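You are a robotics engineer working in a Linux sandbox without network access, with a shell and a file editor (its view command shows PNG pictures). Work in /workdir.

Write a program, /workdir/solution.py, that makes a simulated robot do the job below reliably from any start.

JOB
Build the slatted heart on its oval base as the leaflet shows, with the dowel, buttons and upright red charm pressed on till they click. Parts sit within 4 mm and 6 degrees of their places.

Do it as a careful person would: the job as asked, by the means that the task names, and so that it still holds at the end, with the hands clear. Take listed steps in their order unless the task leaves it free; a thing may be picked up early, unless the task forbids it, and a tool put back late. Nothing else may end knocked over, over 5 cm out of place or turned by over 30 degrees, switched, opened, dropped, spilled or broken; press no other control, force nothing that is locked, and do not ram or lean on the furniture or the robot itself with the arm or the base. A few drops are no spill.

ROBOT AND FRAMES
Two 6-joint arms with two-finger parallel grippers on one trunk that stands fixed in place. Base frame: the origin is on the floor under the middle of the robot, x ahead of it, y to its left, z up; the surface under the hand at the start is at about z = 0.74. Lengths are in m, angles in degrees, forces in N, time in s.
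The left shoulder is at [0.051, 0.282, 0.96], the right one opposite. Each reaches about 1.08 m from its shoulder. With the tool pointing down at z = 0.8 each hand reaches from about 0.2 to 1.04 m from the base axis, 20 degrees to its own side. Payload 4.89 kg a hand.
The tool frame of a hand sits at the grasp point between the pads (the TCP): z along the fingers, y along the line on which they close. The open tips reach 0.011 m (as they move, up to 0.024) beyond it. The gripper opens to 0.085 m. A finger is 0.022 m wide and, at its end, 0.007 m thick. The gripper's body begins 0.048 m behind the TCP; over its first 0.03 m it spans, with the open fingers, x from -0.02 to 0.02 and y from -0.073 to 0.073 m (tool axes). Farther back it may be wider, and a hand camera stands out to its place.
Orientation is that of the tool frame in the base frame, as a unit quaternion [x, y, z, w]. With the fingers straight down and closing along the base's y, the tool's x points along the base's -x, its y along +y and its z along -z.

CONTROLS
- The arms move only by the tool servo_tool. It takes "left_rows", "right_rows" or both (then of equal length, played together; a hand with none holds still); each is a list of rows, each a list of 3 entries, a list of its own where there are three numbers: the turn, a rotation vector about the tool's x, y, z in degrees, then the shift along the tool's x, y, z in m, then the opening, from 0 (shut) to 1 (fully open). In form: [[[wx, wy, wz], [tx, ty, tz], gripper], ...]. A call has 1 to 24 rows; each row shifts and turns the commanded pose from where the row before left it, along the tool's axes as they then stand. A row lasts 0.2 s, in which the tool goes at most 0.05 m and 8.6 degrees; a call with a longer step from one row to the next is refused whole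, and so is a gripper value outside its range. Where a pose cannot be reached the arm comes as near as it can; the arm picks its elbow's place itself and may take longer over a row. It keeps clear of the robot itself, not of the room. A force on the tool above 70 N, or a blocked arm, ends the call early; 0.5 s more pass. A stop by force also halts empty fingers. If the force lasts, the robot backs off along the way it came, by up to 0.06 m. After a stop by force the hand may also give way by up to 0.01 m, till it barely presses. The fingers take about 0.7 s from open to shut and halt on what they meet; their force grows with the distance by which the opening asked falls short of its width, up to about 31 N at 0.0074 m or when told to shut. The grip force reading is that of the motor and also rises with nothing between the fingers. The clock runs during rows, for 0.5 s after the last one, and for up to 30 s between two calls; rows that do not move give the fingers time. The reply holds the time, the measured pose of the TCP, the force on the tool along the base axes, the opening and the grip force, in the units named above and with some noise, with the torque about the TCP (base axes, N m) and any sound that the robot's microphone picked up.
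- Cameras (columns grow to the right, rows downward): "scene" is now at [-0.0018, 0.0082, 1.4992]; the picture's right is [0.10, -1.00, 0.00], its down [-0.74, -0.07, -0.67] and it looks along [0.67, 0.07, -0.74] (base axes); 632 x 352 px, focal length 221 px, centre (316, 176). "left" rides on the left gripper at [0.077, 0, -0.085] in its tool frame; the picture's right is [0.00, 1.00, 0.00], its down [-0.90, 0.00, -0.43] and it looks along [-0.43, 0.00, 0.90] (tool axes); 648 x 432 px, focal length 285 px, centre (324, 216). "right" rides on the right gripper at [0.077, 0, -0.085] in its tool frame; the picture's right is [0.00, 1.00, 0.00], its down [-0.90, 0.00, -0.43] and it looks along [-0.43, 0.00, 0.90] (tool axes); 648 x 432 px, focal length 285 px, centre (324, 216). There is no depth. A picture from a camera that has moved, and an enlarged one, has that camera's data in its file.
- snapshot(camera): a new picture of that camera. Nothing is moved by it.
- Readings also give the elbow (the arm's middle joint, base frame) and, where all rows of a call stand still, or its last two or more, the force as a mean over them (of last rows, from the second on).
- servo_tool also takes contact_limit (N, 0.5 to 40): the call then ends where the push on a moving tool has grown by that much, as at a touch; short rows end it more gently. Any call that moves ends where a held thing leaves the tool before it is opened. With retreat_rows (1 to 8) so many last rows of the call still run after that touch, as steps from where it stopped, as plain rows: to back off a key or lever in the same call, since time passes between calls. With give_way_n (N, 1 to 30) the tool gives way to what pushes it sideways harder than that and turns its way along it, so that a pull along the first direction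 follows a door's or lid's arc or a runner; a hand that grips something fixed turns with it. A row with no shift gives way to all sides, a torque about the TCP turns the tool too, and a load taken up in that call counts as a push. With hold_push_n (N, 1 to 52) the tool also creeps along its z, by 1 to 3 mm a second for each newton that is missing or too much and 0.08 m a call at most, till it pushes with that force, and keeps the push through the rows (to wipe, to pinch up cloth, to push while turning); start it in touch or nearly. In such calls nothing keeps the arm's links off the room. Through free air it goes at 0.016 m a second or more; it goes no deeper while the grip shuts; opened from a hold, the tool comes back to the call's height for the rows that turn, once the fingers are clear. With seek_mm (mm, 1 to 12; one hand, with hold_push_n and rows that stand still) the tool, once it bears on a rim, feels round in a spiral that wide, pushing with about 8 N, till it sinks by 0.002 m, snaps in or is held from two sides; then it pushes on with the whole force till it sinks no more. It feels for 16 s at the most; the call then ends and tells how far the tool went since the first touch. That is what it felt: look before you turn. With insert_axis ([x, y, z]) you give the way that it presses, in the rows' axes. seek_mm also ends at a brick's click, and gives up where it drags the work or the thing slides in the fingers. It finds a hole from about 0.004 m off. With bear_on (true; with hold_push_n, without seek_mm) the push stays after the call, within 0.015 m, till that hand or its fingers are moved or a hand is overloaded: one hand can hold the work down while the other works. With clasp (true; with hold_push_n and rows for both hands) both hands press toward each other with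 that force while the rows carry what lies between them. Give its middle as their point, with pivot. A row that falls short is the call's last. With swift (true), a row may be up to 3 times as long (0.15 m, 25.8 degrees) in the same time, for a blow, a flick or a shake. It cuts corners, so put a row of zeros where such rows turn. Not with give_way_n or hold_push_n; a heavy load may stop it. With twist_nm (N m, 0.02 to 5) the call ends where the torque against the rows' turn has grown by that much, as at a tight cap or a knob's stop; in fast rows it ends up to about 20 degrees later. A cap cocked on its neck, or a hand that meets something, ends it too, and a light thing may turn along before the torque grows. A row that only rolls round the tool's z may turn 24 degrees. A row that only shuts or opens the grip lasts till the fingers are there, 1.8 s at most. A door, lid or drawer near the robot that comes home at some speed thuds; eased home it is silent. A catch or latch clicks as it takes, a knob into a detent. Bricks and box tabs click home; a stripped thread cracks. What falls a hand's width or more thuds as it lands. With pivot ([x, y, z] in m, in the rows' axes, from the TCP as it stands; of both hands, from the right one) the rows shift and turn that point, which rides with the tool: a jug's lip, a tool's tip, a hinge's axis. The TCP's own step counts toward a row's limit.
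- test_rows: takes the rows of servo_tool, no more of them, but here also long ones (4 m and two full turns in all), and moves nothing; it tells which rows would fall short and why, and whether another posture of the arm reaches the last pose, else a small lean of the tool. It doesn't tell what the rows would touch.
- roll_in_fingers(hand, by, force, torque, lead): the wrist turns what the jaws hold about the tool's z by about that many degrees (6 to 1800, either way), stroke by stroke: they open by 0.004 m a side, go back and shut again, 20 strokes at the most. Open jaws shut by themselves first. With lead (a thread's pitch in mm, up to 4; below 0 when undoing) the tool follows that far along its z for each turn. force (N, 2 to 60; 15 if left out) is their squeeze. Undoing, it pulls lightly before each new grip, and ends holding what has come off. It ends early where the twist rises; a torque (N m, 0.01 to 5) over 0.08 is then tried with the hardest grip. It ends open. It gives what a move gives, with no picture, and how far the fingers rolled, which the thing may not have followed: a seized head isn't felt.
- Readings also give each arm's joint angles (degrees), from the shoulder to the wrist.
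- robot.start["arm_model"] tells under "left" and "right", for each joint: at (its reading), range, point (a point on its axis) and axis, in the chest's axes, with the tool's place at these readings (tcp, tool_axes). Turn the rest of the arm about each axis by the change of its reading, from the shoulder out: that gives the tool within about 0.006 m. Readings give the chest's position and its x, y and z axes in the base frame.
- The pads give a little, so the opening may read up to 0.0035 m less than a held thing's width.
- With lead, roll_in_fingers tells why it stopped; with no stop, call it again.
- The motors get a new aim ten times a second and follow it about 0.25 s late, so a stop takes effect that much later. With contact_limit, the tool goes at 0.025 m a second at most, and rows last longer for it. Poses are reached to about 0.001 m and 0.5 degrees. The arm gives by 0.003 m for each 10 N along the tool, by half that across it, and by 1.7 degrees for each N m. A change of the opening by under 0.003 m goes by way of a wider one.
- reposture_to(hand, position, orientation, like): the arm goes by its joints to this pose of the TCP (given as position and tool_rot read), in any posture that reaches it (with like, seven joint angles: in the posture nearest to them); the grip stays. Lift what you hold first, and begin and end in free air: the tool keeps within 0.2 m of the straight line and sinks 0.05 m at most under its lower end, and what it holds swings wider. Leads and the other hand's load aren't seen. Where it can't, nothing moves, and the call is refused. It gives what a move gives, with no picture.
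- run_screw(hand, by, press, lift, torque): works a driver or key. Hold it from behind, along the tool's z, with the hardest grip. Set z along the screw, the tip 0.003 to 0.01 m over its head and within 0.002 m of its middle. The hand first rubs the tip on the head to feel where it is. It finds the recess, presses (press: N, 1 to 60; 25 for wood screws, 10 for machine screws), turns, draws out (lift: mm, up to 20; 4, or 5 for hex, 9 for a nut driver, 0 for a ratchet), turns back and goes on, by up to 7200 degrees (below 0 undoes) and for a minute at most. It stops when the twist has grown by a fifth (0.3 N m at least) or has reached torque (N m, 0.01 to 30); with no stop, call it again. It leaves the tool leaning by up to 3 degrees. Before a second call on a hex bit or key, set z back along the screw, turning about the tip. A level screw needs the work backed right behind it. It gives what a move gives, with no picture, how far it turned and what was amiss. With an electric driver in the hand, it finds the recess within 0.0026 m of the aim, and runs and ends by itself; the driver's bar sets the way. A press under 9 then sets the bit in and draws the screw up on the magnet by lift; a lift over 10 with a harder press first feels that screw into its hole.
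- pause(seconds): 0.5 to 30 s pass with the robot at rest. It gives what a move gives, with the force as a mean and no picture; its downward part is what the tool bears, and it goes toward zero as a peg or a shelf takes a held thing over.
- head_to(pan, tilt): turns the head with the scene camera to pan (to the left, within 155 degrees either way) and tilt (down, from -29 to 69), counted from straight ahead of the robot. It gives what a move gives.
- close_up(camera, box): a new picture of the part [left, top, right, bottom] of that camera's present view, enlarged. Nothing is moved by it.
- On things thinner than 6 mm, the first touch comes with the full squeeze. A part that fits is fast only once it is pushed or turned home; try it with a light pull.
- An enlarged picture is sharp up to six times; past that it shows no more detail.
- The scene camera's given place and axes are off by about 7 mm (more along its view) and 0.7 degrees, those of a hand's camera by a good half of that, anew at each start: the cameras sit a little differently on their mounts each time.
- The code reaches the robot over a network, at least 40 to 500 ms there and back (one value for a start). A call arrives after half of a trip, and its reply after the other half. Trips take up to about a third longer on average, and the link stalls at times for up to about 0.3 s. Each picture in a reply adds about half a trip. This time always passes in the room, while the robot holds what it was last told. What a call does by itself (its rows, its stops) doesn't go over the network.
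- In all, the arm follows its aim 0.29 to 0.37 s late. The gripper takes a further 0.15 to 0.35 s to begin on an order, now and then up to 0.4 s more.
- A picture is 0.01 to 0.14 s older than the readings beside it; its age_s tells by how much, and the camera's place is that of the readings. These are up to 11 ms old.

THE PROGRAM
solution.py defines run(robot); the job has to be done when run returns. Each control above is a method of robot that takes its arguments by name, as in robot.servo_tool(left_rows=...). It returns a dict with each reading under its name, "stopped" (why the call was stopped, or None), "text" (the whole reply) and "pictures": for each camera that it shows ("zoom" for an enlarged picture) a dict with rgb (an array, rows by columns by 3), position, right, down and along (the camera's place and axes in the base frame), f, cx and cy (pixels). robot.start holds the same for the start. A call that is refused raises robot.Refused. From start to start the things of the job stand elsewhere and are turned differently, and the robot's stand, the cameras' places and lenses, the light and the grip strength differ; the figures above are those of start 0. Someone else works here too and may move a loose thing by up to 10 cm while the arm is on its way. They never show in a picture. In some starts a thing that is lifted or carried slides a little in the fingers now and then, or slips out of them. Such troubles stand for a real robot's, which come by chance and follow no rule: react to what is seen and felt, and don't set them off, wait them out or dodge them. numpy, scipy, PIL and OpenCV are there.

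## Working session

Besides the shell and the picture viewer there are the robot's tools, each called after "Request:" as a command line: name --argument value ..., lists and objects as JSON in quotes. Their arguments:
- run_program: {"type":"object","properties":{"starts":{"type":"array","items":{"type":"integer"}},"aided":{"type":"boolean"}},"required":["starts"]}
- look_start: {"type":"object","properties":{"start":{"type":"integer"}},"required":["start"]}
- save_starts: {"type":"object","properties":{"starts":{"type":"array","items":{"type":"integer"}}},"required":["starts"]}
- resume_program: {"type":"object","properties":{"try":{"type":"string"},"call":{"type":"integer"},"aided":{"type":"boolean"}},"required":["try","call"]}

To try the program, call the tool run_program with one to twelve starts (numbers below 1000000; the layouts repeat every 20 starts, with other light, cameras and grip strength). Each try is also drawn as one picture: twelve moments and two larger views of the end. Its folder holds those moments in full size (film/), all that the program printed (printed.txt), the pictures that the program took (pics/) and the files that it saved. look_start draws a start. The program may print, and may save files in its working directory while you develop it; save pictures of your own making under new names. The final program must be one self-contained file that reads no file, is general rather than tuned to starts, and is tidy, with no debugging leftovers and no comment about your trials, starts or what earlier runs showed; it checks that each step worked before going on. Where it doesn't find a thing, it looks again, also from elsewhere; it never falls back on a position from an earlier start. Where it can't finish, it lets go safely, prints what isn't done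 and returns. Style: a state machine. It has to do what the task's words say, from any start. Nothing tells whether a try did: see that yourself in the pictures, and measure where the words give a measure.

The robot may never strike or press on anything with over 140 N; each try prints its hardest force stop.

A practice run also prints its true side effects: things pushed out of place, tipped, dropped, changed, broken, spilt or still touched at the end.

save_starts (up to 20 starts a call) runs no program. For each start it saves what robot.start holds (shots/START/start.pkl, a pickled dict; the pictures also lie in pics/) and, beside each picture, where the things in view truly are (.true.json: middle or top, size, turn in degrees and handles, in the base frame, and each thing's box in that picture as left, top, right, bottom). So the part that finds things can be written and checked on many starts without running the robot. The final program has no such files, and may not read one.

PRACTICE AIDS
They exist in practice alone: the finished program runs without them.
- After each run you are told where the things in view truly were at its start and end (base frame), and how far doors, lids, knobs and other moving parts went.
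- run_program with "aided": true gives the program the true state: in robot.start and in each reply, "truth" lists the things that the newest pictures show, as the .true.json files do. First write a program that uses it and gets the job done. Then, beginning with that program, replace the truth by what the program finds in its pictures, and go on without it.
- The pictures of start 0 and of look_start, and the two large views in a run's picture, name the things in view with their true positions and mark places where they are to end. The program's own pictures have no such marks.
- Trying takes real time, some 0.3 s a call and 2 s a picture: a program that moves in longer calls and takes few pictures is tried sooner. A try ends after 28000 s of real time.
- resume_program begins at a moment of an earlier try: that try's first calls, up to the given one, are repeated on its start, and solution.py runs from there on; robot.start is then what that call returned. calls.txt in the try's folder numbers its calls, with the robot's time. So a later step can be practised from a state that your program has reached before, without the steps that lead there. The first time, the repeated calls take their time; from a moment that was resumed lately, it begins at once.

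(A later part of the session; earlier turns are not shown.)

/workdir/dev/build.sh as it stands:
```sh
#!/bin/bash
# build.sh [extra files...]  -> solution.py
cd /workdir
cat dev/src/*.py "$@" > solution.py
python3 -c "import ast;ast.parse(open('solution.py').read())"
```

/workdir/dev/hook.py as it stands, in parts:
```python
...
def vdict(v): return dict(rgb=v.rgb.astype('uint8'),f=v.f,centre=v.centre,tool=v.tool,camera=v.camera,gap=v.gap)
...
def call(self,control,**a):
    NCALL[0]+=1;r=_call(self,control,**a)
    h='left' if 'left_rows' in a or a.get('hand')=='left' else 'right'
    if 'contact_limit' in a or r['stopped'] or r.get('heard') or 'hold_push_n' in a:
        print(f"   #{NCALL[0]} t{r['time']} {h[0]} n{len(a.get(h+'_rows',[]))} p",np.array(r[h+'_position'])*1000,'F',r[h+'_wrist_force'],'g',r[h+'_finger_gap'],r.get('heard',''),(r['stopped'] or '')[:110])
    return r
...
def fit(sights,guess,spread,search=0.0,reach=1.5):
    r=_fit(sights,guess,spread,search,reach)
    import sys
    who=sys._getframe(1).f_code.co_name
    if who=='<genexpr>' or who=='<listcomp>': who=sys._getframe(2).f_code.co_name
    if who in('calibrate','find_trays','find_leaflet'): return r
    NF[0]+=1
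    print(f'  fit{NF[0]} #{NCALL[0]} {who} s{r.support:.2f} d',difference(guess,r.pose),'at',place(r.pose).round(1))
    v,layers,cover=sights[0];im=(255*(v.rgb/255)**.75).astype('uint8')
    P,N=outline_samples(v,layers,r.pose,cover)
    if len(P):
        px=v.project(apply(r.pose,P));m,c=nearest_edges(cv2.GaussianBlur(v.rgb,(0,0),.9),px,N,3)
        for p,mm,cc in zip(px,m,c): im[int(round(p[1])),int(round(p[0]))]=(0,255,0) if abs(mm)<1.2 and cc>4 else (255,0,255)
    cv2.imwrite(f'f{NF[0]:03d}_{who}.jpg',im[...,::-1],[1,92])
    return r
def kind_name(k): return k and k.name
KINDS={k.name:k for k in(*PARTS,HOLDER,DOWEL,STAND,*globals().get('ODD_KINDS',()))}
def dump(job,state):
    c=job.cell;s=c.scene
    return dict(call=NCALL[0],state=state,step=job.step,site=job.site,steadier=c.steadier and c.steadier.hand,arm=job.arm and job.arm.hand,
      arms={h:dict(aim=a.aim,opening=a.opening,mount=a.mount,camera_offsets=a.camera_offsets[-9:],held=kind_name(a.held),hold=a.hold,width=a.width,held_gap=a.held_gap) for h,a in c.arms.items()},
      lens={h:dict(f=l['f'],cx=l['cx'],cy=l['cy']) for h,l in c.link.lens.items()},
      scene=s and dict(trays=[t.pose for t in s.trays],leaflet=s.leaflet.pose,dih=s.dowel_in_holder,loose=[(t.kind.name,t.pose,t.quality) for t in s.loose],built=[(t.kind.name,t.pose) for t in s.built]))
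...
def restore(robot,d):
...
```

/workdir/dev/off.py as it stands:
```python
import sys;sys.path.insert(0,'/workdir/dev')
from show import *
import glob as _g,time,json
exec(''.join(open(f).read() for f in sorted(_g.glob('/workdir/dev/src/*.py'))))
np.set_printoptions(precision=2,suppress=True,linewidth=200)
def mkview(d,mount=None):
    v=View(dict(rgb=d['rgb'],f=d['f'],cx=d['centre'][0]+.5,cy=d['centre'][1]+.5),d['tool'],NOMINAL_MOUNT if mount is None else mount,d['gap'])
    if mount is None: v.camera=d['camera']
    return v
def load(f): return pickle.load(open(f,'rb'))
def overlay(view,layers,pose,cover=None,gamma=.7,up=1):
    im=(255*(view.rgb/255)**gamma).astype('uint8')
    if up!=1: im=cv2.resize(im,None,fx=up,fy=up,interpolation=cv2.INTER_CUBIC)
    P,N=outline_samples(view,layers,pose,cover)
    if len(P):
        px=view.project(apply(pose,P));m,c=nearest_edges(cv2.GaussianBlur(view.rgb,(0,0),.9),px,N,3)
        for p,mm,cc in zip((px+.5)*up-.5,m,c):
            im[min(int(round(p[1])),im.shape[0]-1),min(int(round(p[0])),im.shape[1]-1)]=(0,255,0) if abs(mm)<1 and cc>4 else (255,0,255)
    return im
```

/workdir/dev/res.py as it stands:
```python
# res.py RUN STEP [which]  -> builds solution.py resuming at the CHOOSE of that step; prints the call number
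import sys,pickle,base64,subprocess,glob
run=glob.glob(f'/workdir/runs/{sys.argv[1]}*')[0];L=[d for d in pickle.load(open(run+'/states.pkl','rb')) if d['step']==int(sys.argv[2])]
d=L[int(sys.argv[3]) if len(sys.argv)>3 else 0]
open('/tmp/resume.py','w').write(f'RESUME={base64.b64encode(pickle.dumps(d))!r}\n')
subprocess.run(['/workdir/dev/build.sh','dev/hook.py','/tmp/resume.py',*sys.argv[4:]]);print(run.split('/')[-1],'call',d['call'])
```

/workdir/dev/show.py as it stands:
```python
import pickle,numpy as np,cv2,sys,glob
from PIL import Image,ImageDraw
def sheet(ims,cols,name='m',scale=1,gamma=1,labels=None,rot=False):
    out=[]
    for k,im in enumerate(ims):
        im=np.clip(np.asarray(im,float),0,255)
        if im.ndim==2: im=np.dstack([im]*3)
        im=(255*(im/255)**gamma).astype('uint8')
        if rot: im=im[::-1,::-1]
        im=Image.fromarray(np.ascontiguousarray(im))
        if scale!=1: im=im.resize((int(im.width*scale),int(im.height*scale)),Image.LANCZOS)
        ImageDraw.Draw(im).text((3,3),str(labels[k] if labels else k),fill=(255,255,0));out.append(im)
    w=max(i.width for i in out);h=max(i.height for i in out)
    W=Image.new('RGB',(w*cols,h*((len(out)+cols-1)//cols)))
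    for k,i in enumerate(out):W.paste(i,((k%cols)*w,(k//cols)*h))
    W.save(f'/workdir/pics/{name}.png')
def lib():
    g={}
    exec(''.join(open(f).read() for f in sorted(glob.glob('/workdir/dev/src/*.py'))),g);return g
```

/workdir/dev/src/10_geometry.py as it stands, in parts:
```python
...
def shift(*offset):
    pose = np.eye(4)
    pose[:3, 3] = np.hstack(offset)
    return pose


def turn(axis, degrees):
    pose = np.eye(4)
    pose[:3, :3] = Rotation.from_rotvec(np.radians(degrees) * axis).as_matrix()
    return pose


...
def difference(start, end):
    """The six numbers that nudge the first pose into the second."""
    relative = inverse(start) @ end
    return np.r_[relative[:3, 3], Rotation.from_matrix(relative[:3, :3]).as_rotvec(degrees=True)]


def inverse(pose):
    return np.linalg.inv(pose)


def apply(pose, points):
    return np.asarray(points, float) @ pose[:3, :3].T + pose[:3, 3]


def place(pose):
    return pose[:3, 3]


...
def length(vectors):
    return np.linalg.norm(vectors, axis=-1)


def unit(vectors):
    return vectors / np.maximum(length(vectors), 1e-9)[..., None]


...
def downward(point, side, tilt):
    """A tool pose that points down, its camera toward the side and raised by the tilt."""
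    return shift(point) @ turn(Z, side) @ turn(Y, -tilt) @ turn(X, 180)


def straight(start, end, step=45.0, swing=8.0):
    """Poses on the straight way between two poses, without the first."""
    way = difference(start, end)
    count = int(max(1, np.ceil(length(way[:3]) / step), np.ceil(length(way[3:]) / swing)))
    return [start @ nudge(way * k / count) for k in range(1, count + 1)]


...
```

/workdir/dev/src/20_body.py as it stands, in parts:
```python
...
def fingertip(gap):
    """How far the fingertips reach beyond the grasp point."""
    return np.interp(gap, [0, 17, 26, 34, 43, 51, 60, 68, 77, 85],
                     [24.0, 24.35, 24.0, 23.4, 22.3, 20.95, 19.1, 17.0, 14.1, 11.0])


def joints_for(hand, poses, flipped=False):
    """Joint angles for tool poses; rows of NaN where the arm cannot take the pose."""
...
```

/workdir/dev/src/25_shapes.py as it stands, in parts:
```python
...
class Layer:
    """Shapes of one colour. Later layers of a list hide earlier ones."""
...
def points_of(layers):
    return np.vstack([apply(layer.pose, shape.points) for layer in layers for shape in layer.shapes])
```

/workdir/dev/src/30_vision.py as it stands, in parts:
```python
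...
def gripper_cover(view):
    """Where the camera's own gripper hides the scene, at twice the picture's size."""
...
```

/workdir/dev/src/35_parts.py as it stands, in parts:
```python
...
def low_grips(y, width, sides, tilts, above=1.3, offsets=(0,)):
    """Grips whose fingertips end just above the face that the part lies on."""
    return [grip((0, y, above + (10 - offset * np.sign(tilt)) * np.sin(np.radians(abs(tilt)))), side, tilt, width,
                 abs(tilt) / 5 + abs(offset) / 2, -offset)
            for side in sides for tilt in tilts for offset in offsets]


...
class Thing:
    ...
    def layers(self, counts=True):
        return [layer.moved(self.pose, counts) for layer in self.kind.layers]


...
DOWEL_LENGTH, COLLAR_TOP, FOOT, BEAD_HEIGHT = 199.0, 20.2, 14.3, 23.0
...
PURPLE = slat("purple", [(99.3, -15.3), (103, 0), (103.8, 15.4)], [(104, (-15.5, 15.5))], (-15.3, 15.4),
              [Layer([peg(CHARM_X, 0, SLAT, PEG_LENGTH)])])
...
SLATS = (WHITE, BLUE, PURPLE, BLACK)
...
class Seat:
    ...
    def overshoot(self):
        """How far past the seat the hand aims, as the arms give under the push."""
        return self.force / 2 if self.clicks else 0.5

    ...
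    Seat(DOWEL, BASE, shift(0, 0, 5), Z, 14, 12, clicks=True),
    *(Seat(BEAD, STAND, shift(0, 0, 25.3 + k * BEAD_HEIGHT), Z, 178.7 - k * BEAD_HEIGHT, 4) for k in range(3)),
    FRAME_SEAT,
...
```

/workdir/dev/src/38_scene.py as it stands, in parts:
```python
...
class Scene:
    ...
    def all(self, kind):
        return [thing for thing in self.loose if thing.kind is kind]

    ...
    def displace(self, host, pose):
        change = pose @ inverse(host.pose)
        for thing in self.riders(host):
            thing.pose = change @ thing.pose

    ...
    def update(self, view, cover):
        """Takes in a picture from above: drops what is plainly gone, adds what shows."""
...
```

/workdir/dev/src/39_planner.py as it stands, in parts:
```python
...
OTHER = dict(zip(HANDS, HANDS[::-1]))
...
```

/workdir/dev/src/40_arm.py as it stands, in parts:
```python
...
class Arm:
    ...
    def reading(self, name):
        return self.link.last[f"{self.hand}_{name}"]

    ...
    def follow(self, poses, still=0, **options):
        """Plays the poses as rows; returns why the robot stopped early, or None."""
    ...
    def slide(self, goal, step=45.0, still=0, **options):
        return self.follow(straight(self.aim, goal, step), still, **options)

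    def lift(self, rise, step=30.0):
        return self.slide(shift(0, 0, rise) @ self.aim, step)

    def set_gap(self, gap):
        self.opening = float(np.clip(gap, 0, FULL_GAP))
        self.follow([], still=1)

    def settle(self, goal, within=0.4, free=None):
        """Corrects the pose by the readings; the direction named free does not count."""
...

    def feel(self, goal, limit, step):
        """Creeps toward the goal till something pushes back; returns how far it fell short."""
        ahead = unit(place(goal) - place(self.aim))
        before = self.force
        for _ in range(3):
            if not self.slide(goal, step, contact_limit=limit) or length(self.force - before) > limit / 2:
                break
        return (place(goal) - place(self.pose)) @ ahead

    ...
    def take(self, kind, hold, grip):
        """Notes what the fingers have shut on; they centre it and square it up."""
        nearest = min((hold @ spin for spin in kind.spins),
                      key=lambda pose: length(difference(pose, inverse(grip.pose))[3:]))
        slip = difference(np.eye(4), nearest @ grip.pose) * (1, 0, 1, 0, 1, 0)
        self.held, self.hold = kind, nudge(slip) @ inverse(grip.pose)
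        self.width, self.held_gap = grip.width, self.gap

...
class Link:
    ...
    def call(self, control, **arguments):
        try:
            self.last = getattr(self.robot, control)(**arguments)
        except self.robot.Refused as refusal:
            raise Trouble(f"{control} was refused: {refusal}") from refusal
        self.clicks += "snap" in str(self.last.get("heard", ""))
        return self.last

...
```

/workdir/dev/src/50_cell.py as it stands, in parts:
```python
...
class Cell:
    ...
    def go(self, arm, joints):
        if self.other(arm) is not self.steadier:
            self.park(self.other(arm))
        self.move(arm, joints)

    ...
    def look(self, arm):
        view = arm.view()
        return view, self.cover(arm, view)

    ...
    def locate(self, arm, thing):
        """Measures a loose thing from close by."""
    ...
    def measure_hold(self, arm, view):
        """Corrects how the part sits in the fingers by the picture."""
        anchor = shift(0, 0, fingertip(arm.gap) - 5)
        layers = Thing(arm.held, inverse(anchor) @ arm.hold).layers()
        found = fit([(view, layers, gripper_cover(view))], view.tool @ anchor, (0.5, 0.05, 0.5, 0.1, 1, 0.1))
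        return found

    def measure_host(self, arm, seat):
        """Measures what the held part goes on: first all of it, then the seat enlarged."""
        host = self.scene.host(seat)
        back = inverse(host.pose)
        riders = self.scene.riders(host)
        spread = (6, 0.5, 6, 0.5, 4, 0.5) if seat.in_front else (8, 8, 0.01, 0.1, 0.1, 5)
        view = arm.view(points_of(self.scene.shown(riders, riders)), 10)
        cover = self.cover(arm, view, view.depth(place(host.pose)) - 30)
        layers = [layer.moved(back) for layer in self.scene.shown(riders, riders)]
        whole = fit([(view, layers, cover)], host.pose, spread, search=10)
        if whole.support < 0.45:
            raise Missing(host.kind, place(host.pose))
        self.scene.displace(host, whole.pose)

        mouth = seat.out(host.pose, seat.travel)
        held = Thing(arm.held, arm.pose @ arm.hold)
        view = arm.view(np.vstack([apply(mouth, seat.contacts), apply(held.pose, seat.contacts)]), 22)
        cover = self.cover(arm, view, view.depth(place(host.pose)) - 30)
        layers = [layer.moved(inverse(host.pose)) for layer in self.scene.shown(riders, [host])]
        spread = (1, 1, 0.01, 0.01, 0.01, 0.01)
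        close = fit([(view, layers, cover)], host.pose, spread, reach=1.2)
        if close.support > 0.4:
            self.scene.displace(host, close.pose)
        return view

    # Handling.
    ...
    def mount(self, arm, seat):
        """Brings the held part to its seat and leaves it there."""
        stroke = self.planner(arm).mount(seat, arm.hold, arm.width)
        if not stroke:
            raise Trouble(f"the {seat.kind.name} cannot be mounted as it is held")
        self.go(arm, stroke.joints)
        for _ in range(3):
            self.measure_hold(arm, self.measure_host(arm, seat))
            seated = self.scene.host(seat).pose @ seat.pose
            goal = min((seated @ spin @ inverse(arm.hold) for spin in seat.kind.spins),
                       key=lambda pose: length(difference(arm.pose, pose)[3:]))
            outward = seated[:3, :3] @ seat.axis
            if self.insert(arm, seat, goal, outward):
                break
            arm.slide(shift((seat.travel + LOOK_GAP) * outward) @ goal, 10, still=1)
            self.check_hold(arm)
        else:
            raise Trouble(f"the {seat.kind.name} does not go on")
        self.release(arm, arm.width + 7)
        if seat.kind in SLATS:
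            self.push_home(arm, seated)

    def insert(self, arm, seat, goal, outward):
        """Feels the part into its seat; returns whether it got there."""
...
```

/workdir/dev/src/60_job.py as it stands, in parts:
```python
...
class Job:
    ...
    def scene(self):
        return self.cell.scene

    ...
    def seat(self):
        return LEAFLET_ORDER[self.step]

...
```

```bash
cd /workdir; cut -c1-150 runs/019_start0/printed.txt | head -105
```

```text
== calibrate step 0 #0 t0.0 cpu0
== survey step 0 #24 t31.5 cpu2
== choose step 0 #32 t43.4 cpu7
== fetch step 0 #32 t43.4 cpu7
  fit1 #35 locate s0.98 d [-0.41 -0.39  0.    0.    0.    0.1 ] at [ 799.4 -340.   745. ]
  fit2 #35 locate s0.98 d [-0.32 -0.46  0.    0.    0.   12.09] at [ 799.4 -340.   745. ]
  fit3 #35 locate s0.98 d [ -0.48  -0.29   0.     0.     0.   -11.89] at [ 799.4 -340.   745. ]
   #39 t61.4 r n5 p [ 784.8 -340.6  838.9] F [-0.1, -0.2, 0.3] g 0.0208  
== mount step 0 #42 t66.3 cpu7
  fit4 #44 measure_host s0.83 d [-0.86  1.25  0.   -0.04 -0.02  4.27] at [708.4  45.3 740. ]
  fit5 #45 measure_host s0.89 d [-0.11 -0.11 -0.   -0.   -0.   -0.  ] at [708.5  45.4 740. ]
  fit6 #45 measure_hold s0.77 d [-0.2   0.04 -0.13 -0.14 -0.44  0.14] at [710.5  46.3 876.4]
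   #49 t80.7 r n23 p [706.5  30.6 839.5] F [0.0, -0.8, 0.7] g 0.01 snap stopped in row 23 (right hand): the force on the tool changed by as much as wa
   #50 t83.2 r n7 p [706.5  30.5 839.5] F [0.8, -0.3, -0.6] g 0.01  stopped in row 7 (right hand): the force on the tool changed by as much as was ask
   #51 t85.5 r n7 p [706.5  30.6 839.5] F [0.2, -0.8, 0.9] g 0.01  stopped in row 7 (right hand): the force on the tool changed by as much as was aske
== check step 0 #55 t91.0 cpu7
  fit7 #56 seated s0.96 d [ 0.67 -0.55 -0.76  1.45 -0.14 -1.18] at [707.9  46.  744.2]
The dowel is in place.
== choose step 1 #56 t91.0 cpu7
== arrange step 1 #56 t91.0 cpu7
  fit8 #59 locate s0.83 d [ 0.07 -0.45 -0.    0.   -0.   -0.48] at [708.5  45.8 740. ]
   #66 t113.0 l n5 p [709.   46.1 936.3] F [0.0, -0.6, 0.3] g 0.021  
   #74 t127.7 l n6 p [549.3  99.3 936.7] F [0.7, 0.7, -1.4] g 0.0099  stopped in row 6 (left hand): the force on the tool changed by as much as was as
   #75 t128.8 l n1 p [549.5  98.2 936.5] F [-0.5, -0.1, -2.6] g 0.0099  
== choose step 1 #78 t133.1 cpu10
== fetch step 1 #78 t133.1 cpu10
  fit9 #81 locate s1.00 d [ 0.96  0.07  0.    0.    0.   -0.  ] at [ 657.5 -363.3  745. ]
   #87 t151.8 r n11 p [ 657.2 -351.   769. ] F [-0.2, -0.3, 0.0] g 0.0402  
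== mount step 1 #90 t156.1 cpu11
  fit10 #94 measure_host s0.55 d [-0.15 -0.03 -0.   -0.   -0.    1.13] at [549.   98.9 740. ]
  fit11 #95 measure_host s0.54 d [-0.19 -0.05 -0.    0.    0.   -0.  ] at [548.9  99.1 740. ]
  fit12 #95 measure_hold s0.99 d [ 0.04 -0.04 -0.72 -0.06 -0.35 -0.07] at [547.2 100.2 999.4]
   #98 t171.4 r n8 p [555.8  88.5 959. ] F [0.2, 0.3, -0.1] g 0.0292  
   #99 t177.0 r n24 p [556.9  87.4 863.9] F [-0.1, -0.1, -0.6] g 0.0292  
   #100 t181.5 r n18 p [557.5  86.4 792.3] F [0.7, 0.0, 0.5] g 0.0292  
   #101 t183.8 r n6 p [557.7  86.3 789.1] F [-0.9, 0.3, 1.1] g 0.0292  stopped in row 6 (right hand): the force on the tool changed by as much as was 
   #102 t185.4 r n4 p [555.8  87.7 788.9] F [1.0, -1.0, 0.3] g 0.0292  
== check step 1 #105 t189.6 cpu11
  fit13 #106 seated s0.77 d [ 1.32  0.17  0.67  0.2  -0.32 -0.  ] at [549.1  97.8 766. ]
The bead is in place.
== choose step 2 #106 t189.6 cpu11
== fetch step 2 #106 t189.6 cpu11
  fit14 #109 locate s1.00 d [ 1.87 -0.21  0.   -0.   -0.    0.  ] at [516.5 -49.4 740. ]
   #113 t200.6 r n11 p [522.8 -60.2 763.6] F [-1.2, 0.0, -0.2] g 0.0398  
== mount step 2 #116 t204.9 cpu11
  fit15 #119 measure_host s0.64 d [ 0.88 -0.53  0.   -0.01 -0.01  0.77] at [548.4  98.2 740. ]
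  fit16 #120 measure_host s0.66 d [ 0.58  1.31 -0.   -0.    0.   -0.  ] at [549.8  97.7 740. ]
  fit17 #120 measure_hold s0.99 d [-0.38  0.05 -0.63  0.03 -0.42  0.03] at [547.3 102.4 995.7]
   #126 t218.9 r n8 p [556.1  87.6 959.9] F [-0.8, 0.1, 0.7] g 0.0279  
   #127 t224.5 r n24 p [556.6  86.8 865.1] F [-0.2, -0.6, -0.5] g 0.0279  
   #128 t227.8 r n12 p [556.8  86.7 816.9] F [0.4, -0.7, -0.6] g 0.0279  
   #129 t229.9 r n6 p [557.4  86.8 811.9] F [-0.9, 1.8, 2.7] g 0.0279  
== check step 2 #133 t235.9 cpu11
  fit18 #134 seated s0.75 d [ 0.7   1.06  0.94  0.14 -0.18  0.  ] at [550.8  97.  789.2]
The bead is in place.
== choose step 3 #134 t235.9 cpu11
== fetch step 3 #134 t235.9 cpu12
  fit19 #137 locate s0.73 d [ 3.13 -1.21 -0.    0.    0.    0.  ] at [ 863.7 -278.6  740. ]
   #144 t253.9 r n11 p [ 855.5 -278.8  766.8] F [0.1, 0.1, 0.0] g 0.0402  
== mount step 3 #147 t258.4 cpu12
  fit20 #150 measure_host s0.79 d [-0.25  0.49 -0.    0.03 -0.03 -1.66] at [550.2  97.9 740. ]
  fit21 #151 measure_host s0.99 d [ 0.08  0.06 -0.   -0.    0.    0.  ] at [550.3  97.8 740. ]
  fit22 #151 measure_hold s0.83 d [ 0.07 -0.01 -0.08 -0.   -0.11 -0.  ] at [550.6 104.3 995.1]
   #157 t273.8 r n8 p [550.3  90.5 962. ] F [0.6, 0.5, 0.3] g 0.0289  
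   #158 t279.4 r n24 p [551.   90.2 865. ] F [-0.3, -0.5, 0.3] g 0.0289  
   #159 t281.4 r n6 p [551.2  90.1 841.2] F [-0.6, -0.2, 0.3] g 0.0289  
   #160 t283.5 r n6 p [551.4  89.9 838.2] F [0.4, 0.6, 1.0] g 0.0289  stopped in row 6 (right hand): the force on the tool changed by as much as was a
   #161 t284.8 r n2 p [550.2  90.1 838.3] F [0.4, -0.3, 2.7] g 0.0289  
== check step 3 #165 t290.7 cpu12
  fit23 #166 seated s0.81 d [ 0.91 -0.86  0.95 -0.03 -0.52  0.  ] at [549.4  97.  812.3]
The bead is in place.
== choose step 4 #166 t290.7 cpu12
== fetch step 4 #166 t290.7 cpu13
  fit24 #169 locate s0.81 d [-1.43  0.13 -0.    0.   -0.    1.34] at [ 715.  -169.3  745. ]
   #172 t302.4 r n12 p [ 725.2 -171.5  765.4] F [-0.3, -0.5, -0.3] g 0.0789  
== mount step 4 #175 t306.8 cpu13
  fit25 #179 measure_host s1.00 d [ 0.99  0.19  0.   -0.    0.    0.07] at [550.5  96.9 740. ]
  fit26 #180 measure_host s0.95 d [-0.14 -0.06  0.    0.   -0.    0.  ] at [550.4  97.  740. ]
  fit27 #180 measure_hold s0.85 d [ 0.16  0.01  0.29  0.01 -0.36  0.1 ] at [ 551.8   98.3 1019. ]
   #182 t322.0 r n9 p [539.4  96.8 970.4] F [-1.0, 0.5, -0.2] g 0.068  
   #183 t324.1 r n6 p [539.   96.9 947.9] F [0.5, -1.3, -0.7] g 0.068  
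   #184 t326.2 r n6 p [539.   97.1 943.2] F [-0.8, -0.8, 2.0] g 0.068  
== check step 4 #187 t331.0 cpu13
  fit28 #188 seated s0.92 d [ 0.4  -0.44 -0.76 -0.29  0.34 -0.15] at [560.1  96.8 953.6]
The frame is in place.
== choose step 5 #188 t331.0 cpu13
== fetch step 5 #188 t331.0 cpu13
   #197 t349.9 r n9 p [558.4  97.  969.9] F [0.3, 0.5, -0.3] g 0.082  
  fit29 #203 locate s0.86 d [ 1.53 -0.96 -0.    0.   -0.    1.1 ] at [784.4 332.3 753. ]
   #210 t370.8 l n12 p [765.5 333.5 773.2] F [0.3, 0.6, -0.2] g 0.0719  
== mount step 5 #213 t375.2 cpu14
  fit30 #217 measure_host s0.75 d [ 0.09 -0.74 -0.33 -0.43  0.56  0.17] at [559.7  97.1 953.3]
  fit31 #218 measure_host s0.78 d [ 0.    0.04  0.   -0.    0.   -0.  ] at [559.7  97.1 953.3]
  fit32 #218 measure_hold s0.78 d [ 1.09  0.06 -0.13 -0.06 -0.43  0.02] at [481.   94.4 874.7]
   #224 t398.9 l n11 p [514.   95.5 874.6] F [-1.6, 2.6, -0.1] g 0.0607  
   #231 t410.5 l n10 p [512.5  95.4 890.6] F [-3.0, 0.5, 0.7] g 0.0  
== check step 5 #233 t414.4 cpu15
  fit33 #234 seated s0.78 d [ 0.38 -1.11 -0.8  -0.05 -0.22  0.06] at [542.   96.3 891.9]
The white slat is in place.
== choose step 6 #234 t414.4 cpu15
== fetch step 6 #234 t414.4 cpu15
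  fit34 #239 locate s1.00 d [ 1.11  0.04  0.   -0.    0.    1.15] at [630.6 344.5 753. ]
   #246 t440.6 l n11 p [631.3 344.9 778. ] F [-0.9, -0.3, 1.0] g 0.0386  
== mount step 6 #249 t445.3 cpu16
  fit35 #254 measure_host s0.77 d [ 0.61 -0.63  0.83  0.63 -0.4   0.22] at [558.9  96.5 952.7]
```

View /workdir/runs/019_start0/film.png

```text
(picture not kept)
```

```bash
cd /workdir; cat > dev/ms.py <<'E'
# ms.py RUN n1 n2 ... -> montage of fit overlays
import sys,glob;sys.path.insert(0,'/workdir/dev')
from show import *
run=glob.glob(f'/workdir/runs/{sys.argv[1]}*')[0];a=sys.argv[2:];sc=1
if '.' in a[0]: sc=float(a.pop(0))
fs=[glob.glob(f'{run}/f{int(n):03d}_*')[0] for n in a]
sheet([np.array(Image.open(f)) for f in fs],min(len(fs),2 if sc>.7 else 3 if sc>.5 else 4),scale=sc,labels=[f.split('/')[-1] for f in fs])
E
python3 dev/ms.py 019 34 35 36 37
```

```text
(no output)
```

View /workdir/pics/m.png

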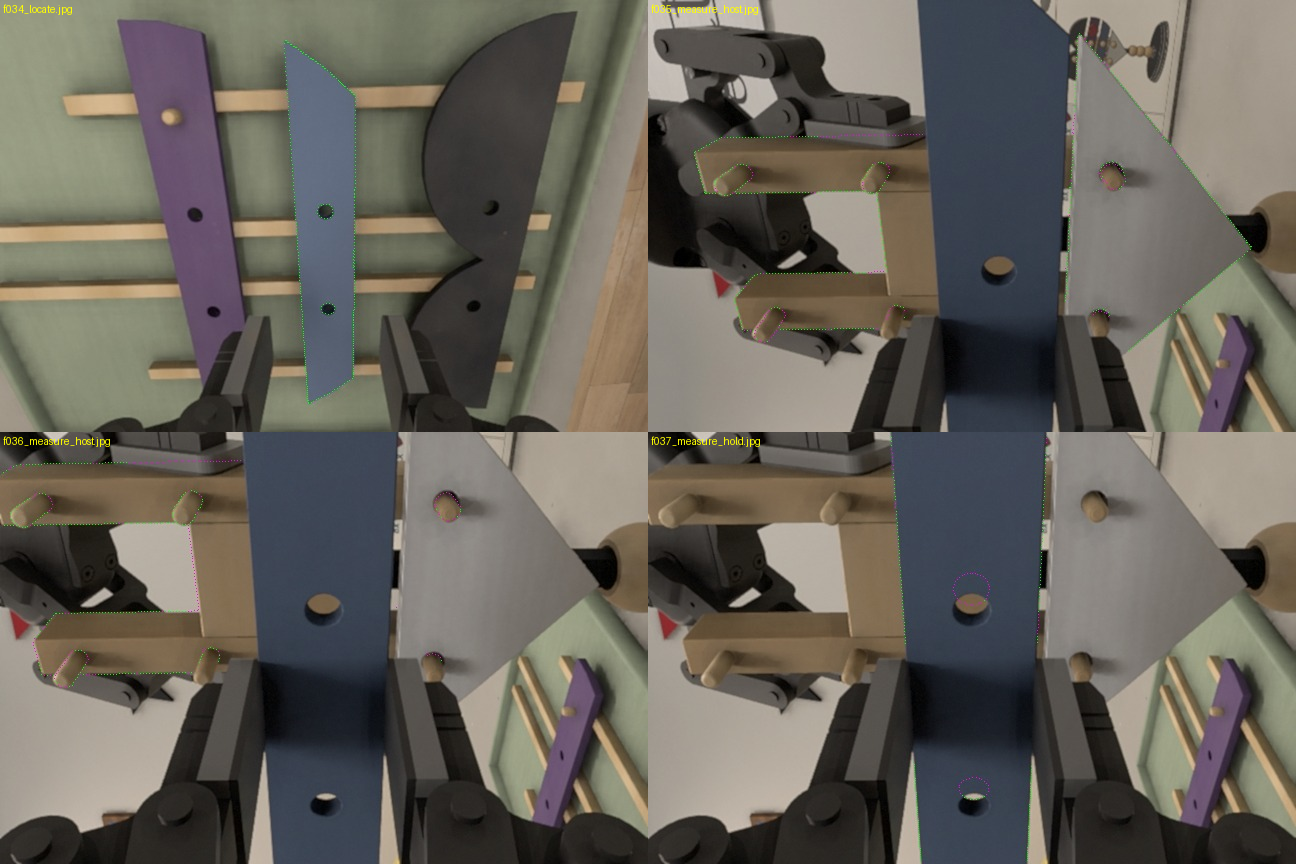

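```bash
cd /workdir; cat > dev/ed.py <<'E'
import glob
def path(f): return glob.glob(f'/workdir/dev/src/{f}*.py')[0] if not f.endswith('.py') else f
def sub(f,a,b,cnt=1):
    f=path(f);s=open(f).read();assert a in s,(f,a);open(f,'w').write(s.replace(a,b,cnt))
def method(f,name,new):
    """replace a def (method or function) by new text"""
    import re
    f=path(f);s=open(f).read()
    m=re.search(r'^( *)(?:@\w+\n *)?def '+name+r'\(',s,re.M);assert m,name
    ind=len(m.group(1));lines=s[m.start():].split('\n');k=1
    if lines[0].strip().startswith('@'): k=2
    while k<len(lines) and (not lines[k].strip() or len(lines[k])-len(lines[k].lstrip())>ind): k+=1
    while not lines[k-1].strip(): k-=1
    rest=lines[k:]
    if not new:
        while rest and not rest[0].strip(): rest=rest[1:]
    open(f,'w').write(s[:m.start()]+(new.rstrip('\n')+'\n' if new else '')+'\n'.join(rest))
E
python3 - <<'E'
import sys;sys.path.insert(0,'dev')
from ed import *
method('40','feel','''    def feel(self, goal, limit, step):
        """Creeps toward the goal till something pushes back; returns how far it fell short."""
        ahead = unit(place(goal) - place(self.aim))
        self.slide(goal, step, contact_limit=limit)
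        return (place(goal) - place(self.pose)) @ ahead
''')
method('50','measure_hold','''    def measure_hold(self, arm):
        """Corrects how the part sits in the fingers, as it may have slid."""
        anchor = shift(0, 0, fingertip(arm.gap) - 5)
        part = Thing(arm.held, inverse(anchor) @ arm.hold)
        corners = points_of(part.layers())
        view = arm.view(apply(arm.pose @ anchor, corners[length(corners) < 130]), 12)
        sights = [(view, part.layers(), gripper_cover(view))]
        guess = view.tool @ anchor
        found = max((fit(sights, guess @ shift(slid, 0, 0), (3, 0.05, 3, 0.1, 4, 0.1), search=search)
                     for slid, search in ((0, 0), (0, 7), (-5, 3), (5, 3))), key=lambda found: found.support)
        if found.support > 0.6 and (arm.held in SLATS or length(difference(guess, found.pose)[:3]) > 2):
            arm.hold = inverse(view.tool) @ found.pose @ part.pose
''')
sub('50',"            self.measure_hold(arm, self.measure_host(arm, seat))\n","            self.measure_hold(arm)\n            self.measure_host(arm, seat)\n")
sub('50','''        held = Thing(arm.held, arm.pose @ arm.hold)
        view = arm.view(np.vstack([apply(mouth, seat.contacts), apply(held.pose, seat.contacts)]), 22)
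''','''        view = arm.view(apply(mouth, seat.contacts), 45 if seat.kind in SLATS else 25)
''')
sub('50','''            self.scene.displace(host, close.pose)
        return view
''','''            self.scene.displace(host, close.pose)
''')
sub('35',"shift(0, 0, 25.3 + k * BEAD_HEIGHT), Z, 178.7","shift(0, 0, 25.6 + k * BEAD_HEIGHT), Z, 178.4")
sub('35',"return self.force / 2 if self.clicks else 0.5","return self.force / 2 if self.clicks else 0")
H='dev/hook.py'
sub(H,"""r.get('heard',''),(r['stopped'] or '')[:110])""","""r.get('heard',''),(r['stopped'] or '')[:18].replace('stopped in','STOP'),(r['stopped'] or '').split(':')[-1][:60] if 'as much as' not in (r['stopped'] or 'as much as') else '','| o',np.array(r[OTHER[h]+'_position'])*1000)""")
sub(H,"    cv2.imwrite(f'f{NF","""    if globals().get('KEEP',True) and (not _seen.get('v') is v):
        pickle.dump(dict(view=vdict(v),cover=None if cover is None else np.packbits(cover>0),guess=guess,pose=r.pose,layers=pack(layers),spread=spread),open(f'v{NF[0]:03d}.pkl','wb'))
    _seen['v']=v
    cv2.imwrite(f'f{NF""")
sub(H,"def kind_name(k)","def pack(layers): return [([(type(s).__name__,s.__dict__) for s in l.shapes],l.pose,l.counts) for l in layers]\ndef kind_name(k)")
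E
cat >> dev/off.py <<'E'
def sight(run,n):
    d=load(glob.glob(f'/workdir/runs/{run}*/v{n:03d}.pkl')[0]);v=mkview(d['view']);L=[]
    for shapes,pose,counts in d['layers']:
        S=[]
        for cls,dd in shapes: o=object.__new__(globals()[cls]);o.__dict__.update(dd);S.append(o)
        L.append(Layer(S,pose,counts))
    cover=None if d['cover'] is None else np.unpackbits(d['cover']).reshape(2*v.size[1],-1)*255
    return v,L,cover,d
E
python3 dev/res.py 019 6
```

```text
019_start0 call 234
```

Request:
resume_program --try "019_start0" --call 234

```text
start 0: the program ran to its end; ended at 591 s after 81 calls; force stops 0; side effects: sh frame is still touched; picture: runs/020_start0/film.png
truly, at the start (base frame, m): oval base middle [0.709, 0.045, 0.749], turned 173.0 degrees; large bead middle [0.658, -0.363, 0.757], turned -70.0 degrees; large bead middle [0.863, -0.278, 0.752], turned 15.0 degrees; large bead middle [0.517, -0.05, 0.752], turned 122.0 degrees; batten frame middle [0.715, -0.169, 0.761], turned 73.0 degrees; white slat middle [0.766, 0.333, 0.756], turned -95.0 degrees; blue slat middle [0.631, 0.345, 0.756], turned -95.0 degrees; purple slat middle [0.692, 0.339, 0.76], turned -95.0 degrees; black slat middle [0.561, 0.351, 0.756], turned -95.0 degrees; square dowel middle [0.8, -0.34, 0.844], turned -90.0 degrees; wooden button middle [0.864, -0.043, 0.747], turned 93.0 degrees; wooden button middle [0.56, -0.322, 0.752], turned -54.0 degrees; wooden button middle [0.733, -0.398, 0.747], turned -170.0 degrees; wooden button middle [0.948, -0.344, 0.747], turned -29.0 degrees; wooden button middle [0.826, -0.219, 0.752], turned -159.0 degrees; wooden button middle [0.589, -0.014, 0.747], turned -173.0 degrees
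truly, at the end (base frame, m): oval base middle [0.55, 0.097, 0.749], turned 91.0 degrees; large bead middle [0.55, 0.097, 0.777], turned 142.0 degrees; large bead middle [0.55, 0.096, 0.823], turned 104.0 degrees; batten frame middle [0.544, 0.097, 0.953], turned -90.0 degrees; white slat middle [0.539, 0.096, 0.874], turned -90.0 degrees; blue slat middle [0.539, 0.097, 0.926], turned -90.0 degrees; purple slat middle [0.17, -0.084, 0.053], turned -109.0 degrees; black slat middle [0.561, 0.351, 0.756], turned -95.0 degrees; wooden button middle [0.864, -0.043, 0.747], turned 93.0 degrees; wooden button middle [0.826, -0.219, 0.752], turned -159.0 degrees; wooden button middle [0.605, -0.143, 0.752], turned 151.0 degrees; wooden button middle [0.747, -0.473, 0.747], turned 60.0 degrees; red heart charm middle [0.726, -0.313, 0.751], turned -41.0 degrees; heart leaflet middle [1.028, 0.1, 0.873], turned -90.0 degrees; slat tray middle [0.666, 0.342, 0.748], turned -95.0 degrees; button tray middle [0.685, -0.245, 0.748], turned -90.0 degrees
-0.1 ] at [482.5  96.3 928.1]
  fit3 #249 measure_hold s0.93 d [-2.1   0.01  0.09 -0.   -0.57 -0.03] at [482.4  98.1 928.1]
  fit4 #249 measure_hold s0.94 d [ 2.88  0.01  0.08 -0.   -0.55 -0.03] at [482.4  98.2 928.1]
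  fit5 #249 measure_hold s0.70 d [-0.94 -0.    0.92 -0.    0.23 -0.01] at [483.3  92.  928.1]
  fit6 #250 measure_host s0.75 d [ 0.55 -0.35  0.87  0.66 -0.37  0.2 ] at [558.8  96.6 953. ]
  fit7 #251 measure_host s0.66 d [ 0.07 -0.03  0.    0.   -0.    0.  ] at [558.8  96.5 952.9]
   #256 t463.9 l n11 p [508.8  95.2 926.5] F [-1.1, -0.6, 0.9] g 0.0277    | o [558.5  97.1 970.2]
   #263 t474.9 l n10 p [512.   96.4 922.7] F [-1.2, -0.9, -0.6] g 0.0001    | o [558.8  97.  970.2]
== check step 6 #265 t478.7 cpu4
  fit8 #266 seated s0.97 d [-0.72 -0.3  -1.46 -2.05  0.75 -0.2 ] at [542.4  96.9 926.1]
The blue slat is in place.
== choose step 7 #266 t478.7 cpu4
== fetch step 7 #266 t478.7 cpu4
  fit9 #271 locate s0.97 d [ 1.15 -0.1   0.    0.    0.    1.17] at [691.  339.4 753. ]
  fit10 #271 locate s0.84 d [-0.93  0.01  0.    0.    0.    1.17] at [691.2 339.6 753. ]
   #278 t505.1 l n12 p [690.  338.6 778.3] F [0.5, -1.1, 0.2] g 0.0421    | o [558.5  97.  970.2]
== mount step 7 #281 t509.4 cpu5
   #282 t512.9 l n12 p [671.  289.1 840.4] F [0.3, -0.3, -0.7] g 0.0209  STOP row 5 (  the held thing left the tool; the commanded pose is now the | o [558.5  97.3 970.2]
Could not put it in its place: the purple slat is not where it was.
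== recover step 7 #282 t512.9 cpu7
== choose step 7 #284 t516.5 cpu8
== fetch step 7 #284 t516.5 cpu8
  fit11 #286 locate s0.81 d [-0.36  0.8   0.   -0.    0.   -0.21] at [699.2 288.3 753. ]
  fit12 #286 locate s0.85 d [-0.38 -0.85  0.    0.    0.   -0.17] at [698.9 289.  753. ]
  fit13 #289 locate s0.73 d [ 0.73 -0.25  0.    0.    0.    0.08] at [698.9 288.2 753. ]
  fit14 #289 locate s0.69 d [ 0.8   0.15  0.   -0.   -0.    0.07] at [698.5 289.7 753. ]
   #293 t536.3 l n12 p [699.6 287.7 778.8] F [-0.6, 0.0, 0.3] g 0.0415    | o [558.5  97.  970.2]
== mount step 7 #296 t540.7 cpu8
   #298 t549.8 l n20 p [ 365.   157.3 1009.9] F [0.3, 0.1, -1.2] g 0.0204 thud STOP row 7 (  the held thing left the tool; the commanded pose is now the | o [558.5  97.1 970.2]
Could not put it in its place: the purple slat is not where it was.
== recover step 7 #298 t549.8 cpu10
Could not get free after a setback: the left arm finds no free way.
== recover step 7 #315 t590.4 cpu16
== give_up step 7 #315 t590.4 cpu16
END step 7 calls 315 t 590.4
```

```bash
cd /workdir; head -14 runs/020_start0/printed.txt | cut -c1-150; tail -45 runs/020_start0/calls.txt | head -32 | cut -c1-150 | tr '\n' ';'; python3 dev/ms.py 020 4 6 9 12
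```

```text
== choose step 6 #234 t414.6 cpu1
== fetch step 6 #234 t414.6 cpu1
  fit1 #239 locate s0.99 d [ 1.05  0.13  0.   -0.    0.    1.13] at [630.7 344.6 753. ]
   #242 t435.8 l n11 p [630.  344.9 777.6] F [-0.4, 0.3, -0.1] g 0.0385    | o [558.5  97.  970.2]
== mount step 6 #245 t440.3 cpu2
  fit2 #249 measure_hold s0.76 d [-0.28  0.01  0.14 -0.   -1.27 -0.1 ] at [482.5  96.3 928.1]
  fit3 #249 measure_hold s0.93 d [-2.1   0.01  0.09 -0.   -0.57 -0.03] at [482.4  98.1 928.1]
  fit4 #249 measure_hold s0.94 d [ 2.88  0.01  0.08 -0.   -0.55 -0.03] at [482.4  98.2 928.1]
  fit5 #249 measure_hold s0.70 d [-0.94 -0.    0.92 -0.    0.23 -0.01] at [483.3  92.  928.1]
  fit6 #250 measure_host s0.75 d [ 0.55 -0.35  0.87  0.66 -0.37  0.2 ] at [558.8  96.6 953. ]
  fit7 #251 measure_host s0.66 d [ 0.07 -0.03  0.    0.   -0.    0.  ] at [558.8  96.5 952.9]
   #256 t463.9 l n11 p [508.8  95.2 926.5] F [-1.1, -0.6, 0.9] g 0.0277    | o [558.5  97.1 970.2]
   #263 t474.9 l n10 p [512.   96.4 922.7] F [-1.2, -0.9, -0.6] g 0.0001    | o [558.8  97.  970.2]
== check step 6 #265 t478.7 cpu4
271 494.1 s close_up;272 495.4 s servo_tool;273 496.8 s servo_tool;274 498.1 s servo_tool;275 499.4 s servo_tool;276 500.6 s servo_tool;277 501.9 s servo_tool;278 505.1 s servo_tool;279 506.6 s servo_tool;280 508.0 s servo_tool;281 509.4 s servo_tool;282 512.9 s servo_tool;283 516.5 s servo_tool;284 516.8 s snapshot;285 520.9 s servo_tool;286 521.1 s close_up;287 527.0 s servo_tool;288 528.9 s servo_tool;289 529.1 s close_up;290 530.4 s servo_tool;291 531.8 s servo_tool;292 533.1 s servo_tool;293 536.3 s servo_tool;294 538.0 s servo_tool;295 539.4 s servo_tool;296 540.7 s servo_tool;297 547.8 s servo_tool;298 549.8 s servo_tool;299 552.7 s servo_tool;300 553.0 s snapshot;301 556.1 s servo_tool;302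 556.4 s snapshot;
```

View /workdir/pics/m.png

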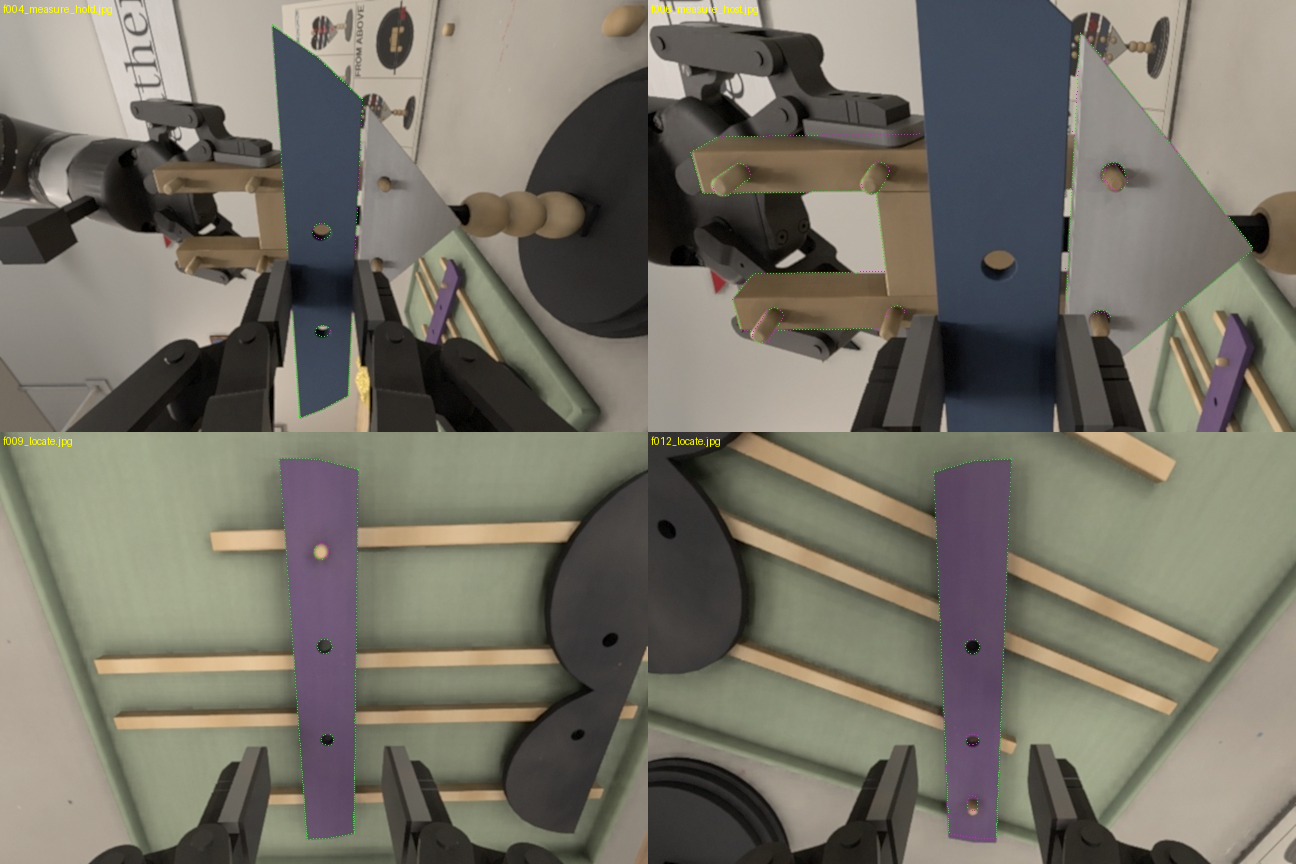

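```bash
cd /workdir; cat > dev/x1.py <<'E'
KEEP=False
_ofit=_fit
def run(robot):
    import base64
    job=restore(robot,pickle.loads(base64.b64decode(RESUME)));c=job.cell;a=c.arms['left']
    global fit
    fit=_ofit
    for name,above,shut in(('shallow',1.3,False),('shallow shut',1.3,True),('deep',-4,False),('deep shut',-4,True)):
        th=c.scene.all(PURPLE)[0]
        g=low_grips(0.05,30.7,(0,180),(0,),above=above)
        g=min(g,key=lambda k:length(difference(downward((0,0,0),90,0),th.pose@k.pose)[3:]))
        a.opening=42;c.go(a,joints_for('left',th.pose@g.pose@shift(0,0,-60))[0]);c.locate(a,th)
        g=min(low_grips(0.05,30.7,(0,180),(0,),above=above),key=lambda k:length(difference(a.pose,th.pose@k.pose)[3:]))
        goal=th.pose@g.pose
        a.slide(goal@shift(0,0,-20),15,still=1);a.settle(goal@shift(0,0,-20));a.feel(goal,6,3);a.set_gap(0 if shut else 20.7)
        a.take(PURPLE,inverse(a.pose)@th.pose,g);h0=a.hold
        def meas(tag):
            c.measure_hold(a);print(name,tag,'t',c.link.last['time'],'gap',a.gap,'F',a.reading('grip_force'),'d',difference(h0,a.hold))
        meas('closed');a.lift(25,6);meas('lifted');P=a.aim
        c.link.call('pause',seconds=8);meas('paused')
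        lost=False
        for k in range(3):
            st=a.follow(straight(P,shift(-40,-30,10)@P@turn(Z,20),36,6.5)+straight(shift(-40,-30,10)@P@turn(Z,20),P,36,6.5)+straight(P,shift(40,30,10)@P@turn(Z,-20),36,6.5)+straight(shift(40,30,10)@P@turn(Z,-20),P,36,6.5))
            if st: print(st[:80]);lost=True;break
            meas(f'moved{k}')
        if not lost: a.slide(goal@shift(0,0,-1),8)
        a.held=None;a.set_gap(42);a.slide(goal@shift(0,0,-200),30);c.scene.update(*c.look(a))
E
python3 dev/res.py 020 7 0 dev/x1.py
```

```text
020_start0 call 266
```

Request:
resume_program --try "020_start0" --call 266

```text
start 0: the program crashed; ended at 573 s after 47 calls; force stops 0; side effects: sh frame is still touched; picture: runs/021_start0/film.png
truly, at the start (base frame, m): oval base middle [0.709, 0.045, 0.749], turned 173.0 degrees; large bead middle [0.658, -0.363, 0.757], turned -70.0 degrees; large bead middle [0.863, -0.278, 0.752], turned 15.0 degrees; large bead middle [0.517, -0.05, 0.752], turned 122.0 degrees; batten frame middle [0.715, -0.169, 0.761], turned 73.0 degrees; white slat middle [0.766, 0.333, 0.756], turned -95.0 degrees; blue slat middle [0.631, 0.345, 0.756], turned -95.0 degrees; purple slat middle [0.692, 0.339, 0.76], turned -95.0 degrees; black slat middle [0.561, 0.351, 0.756], turned -95.0 degrees; square dowel middle [0.8, -0.34, 0.844], turned -90.0 degrees; wooden button middle [0.864, -0.043, 0.747], turned 93.0 degrees; wooden button middle [0.56, -0.322, 0.752], turned -54.0 degrees; wooden button middle [0.733, -0.398, 0.747], turned -170.0 degrees; wooden button middle [0.948, -0.344, 0.747], turned -29.0 degrees; wooden button middle [0.826, -0.219, 0.752], turned -159.0 degrees; wooden button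 middle [0.589, -0.014, 0.747], turned -173.0 degrees
truly, at the end (base frame, m): oval base middle [0.55, 0.097, 0.749], turned 91.0 degrees; large bead middle [0.55, 0.097, 0.823], turned 104.0 degrees; batten frame middle [0.543, 0.097, 0.953], turned -90.0 degrees; white slat middle [0.539, 0.096, 0.874], turned -90.0 degrees; blue slat middle [0.538, 0.096, 0.926], turned -90.0 degrees; purple slat middle [0.695, 0.352, 0.76], turned -86.0 degrees; black slat middle [0.561, 0.351, 0.756], turned -95.0 degrees; wooden button middle [0.589, -0.014, 0.747], turned -173.0 degrees; wooden button middle [0.605, -0.143, 0.752], turned 151.0 degrees; slat tray middle [0.666, 0.342, 0.748], turned -95.0 degrees; heart leaflet middle [1.028, 0.1, 0.873], turned -90.0 degrees; button tray middle [0.685, -0.245, 0.748], turned -90.0 degrees
   #277 t502.9 l n7 p [690.8 339.  777.8] F [-0.4, 0.2, 0.5] g 0.0421    | o [558.5  97.  970.2]
shallow closed t 504.3 gap 31.4 F 27.8 d [-0.26  0.05  0.55  0.01  0.03 -0.16]
shallow lifted t 506.7 gap 31.4 F 27.7 d [-0.22  0.06  0.36  0.01 -0.05 -0.18]
shallow paused t 516.0 gap 31.4 F 28.0 d [-0.27  0.06  0.39  0.01 -0.05 -0.15]
shallow moved0 t 520.7 gap 31.4 F 27.8 d [-0.25  0.06  0.38  0.01 -0.05 -0.13]
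shallow moved1 t 525.4 gap 31.4 F 28.3 d [-0.25  0.06  0.36  0.01 -0.07 -0.11]
shallow moved2 t 529.9 gap 30.8 F 27.7 d [-0.24  0.06  0.37  0.01 -0.06 -0.1 ]
   #301 t548.3 l n7 p [691.2 340.6 778.4] F [0.2, 0.7, 0.7] g 0.042    | o [558.4  97.  970.2]
shallow shut closed t 549.7 gap 31.2 F 31.0 d [-0.27  0.05  0.73  0.01  0.05 -0.12]
shallow shut lifted t 552.1 gap 31.2 F 31.0 d [-0.08  0.06  0.47  0.01 -0.04 -0.13]
shallow shut paused t 561.4 gap 30.599999999999998 F 30.3 d [-0.12  0.06  0.5   0.01 -0.04 -0.1 ]
   #308 t565.9 l n16 p [701.9 347.9 805.3] F [-1.5, 0.1, 0.4] g 0.0  STOP row 16   the held thing left the tool; the commanded pose is now the | o [558.3  97.  970.2]
stopped in row 16 (left hand): the held thing left the tool; the commanded pose 
Traceback (most recent call last):
  File "solution.py", line 2043, in run
    a.opening=42;c.go(a,joints_for('left',th.pose@g.pose@shift(0,0,-60))[0]);c.locate(a,th)
                                                                             ~~~~~~~~^^^^^^
  File "solution.py", line 1593, in locate
    raise Missing(kind, place(thing.pose))
<run_path>.Missing: the purple slat is not where it was
```

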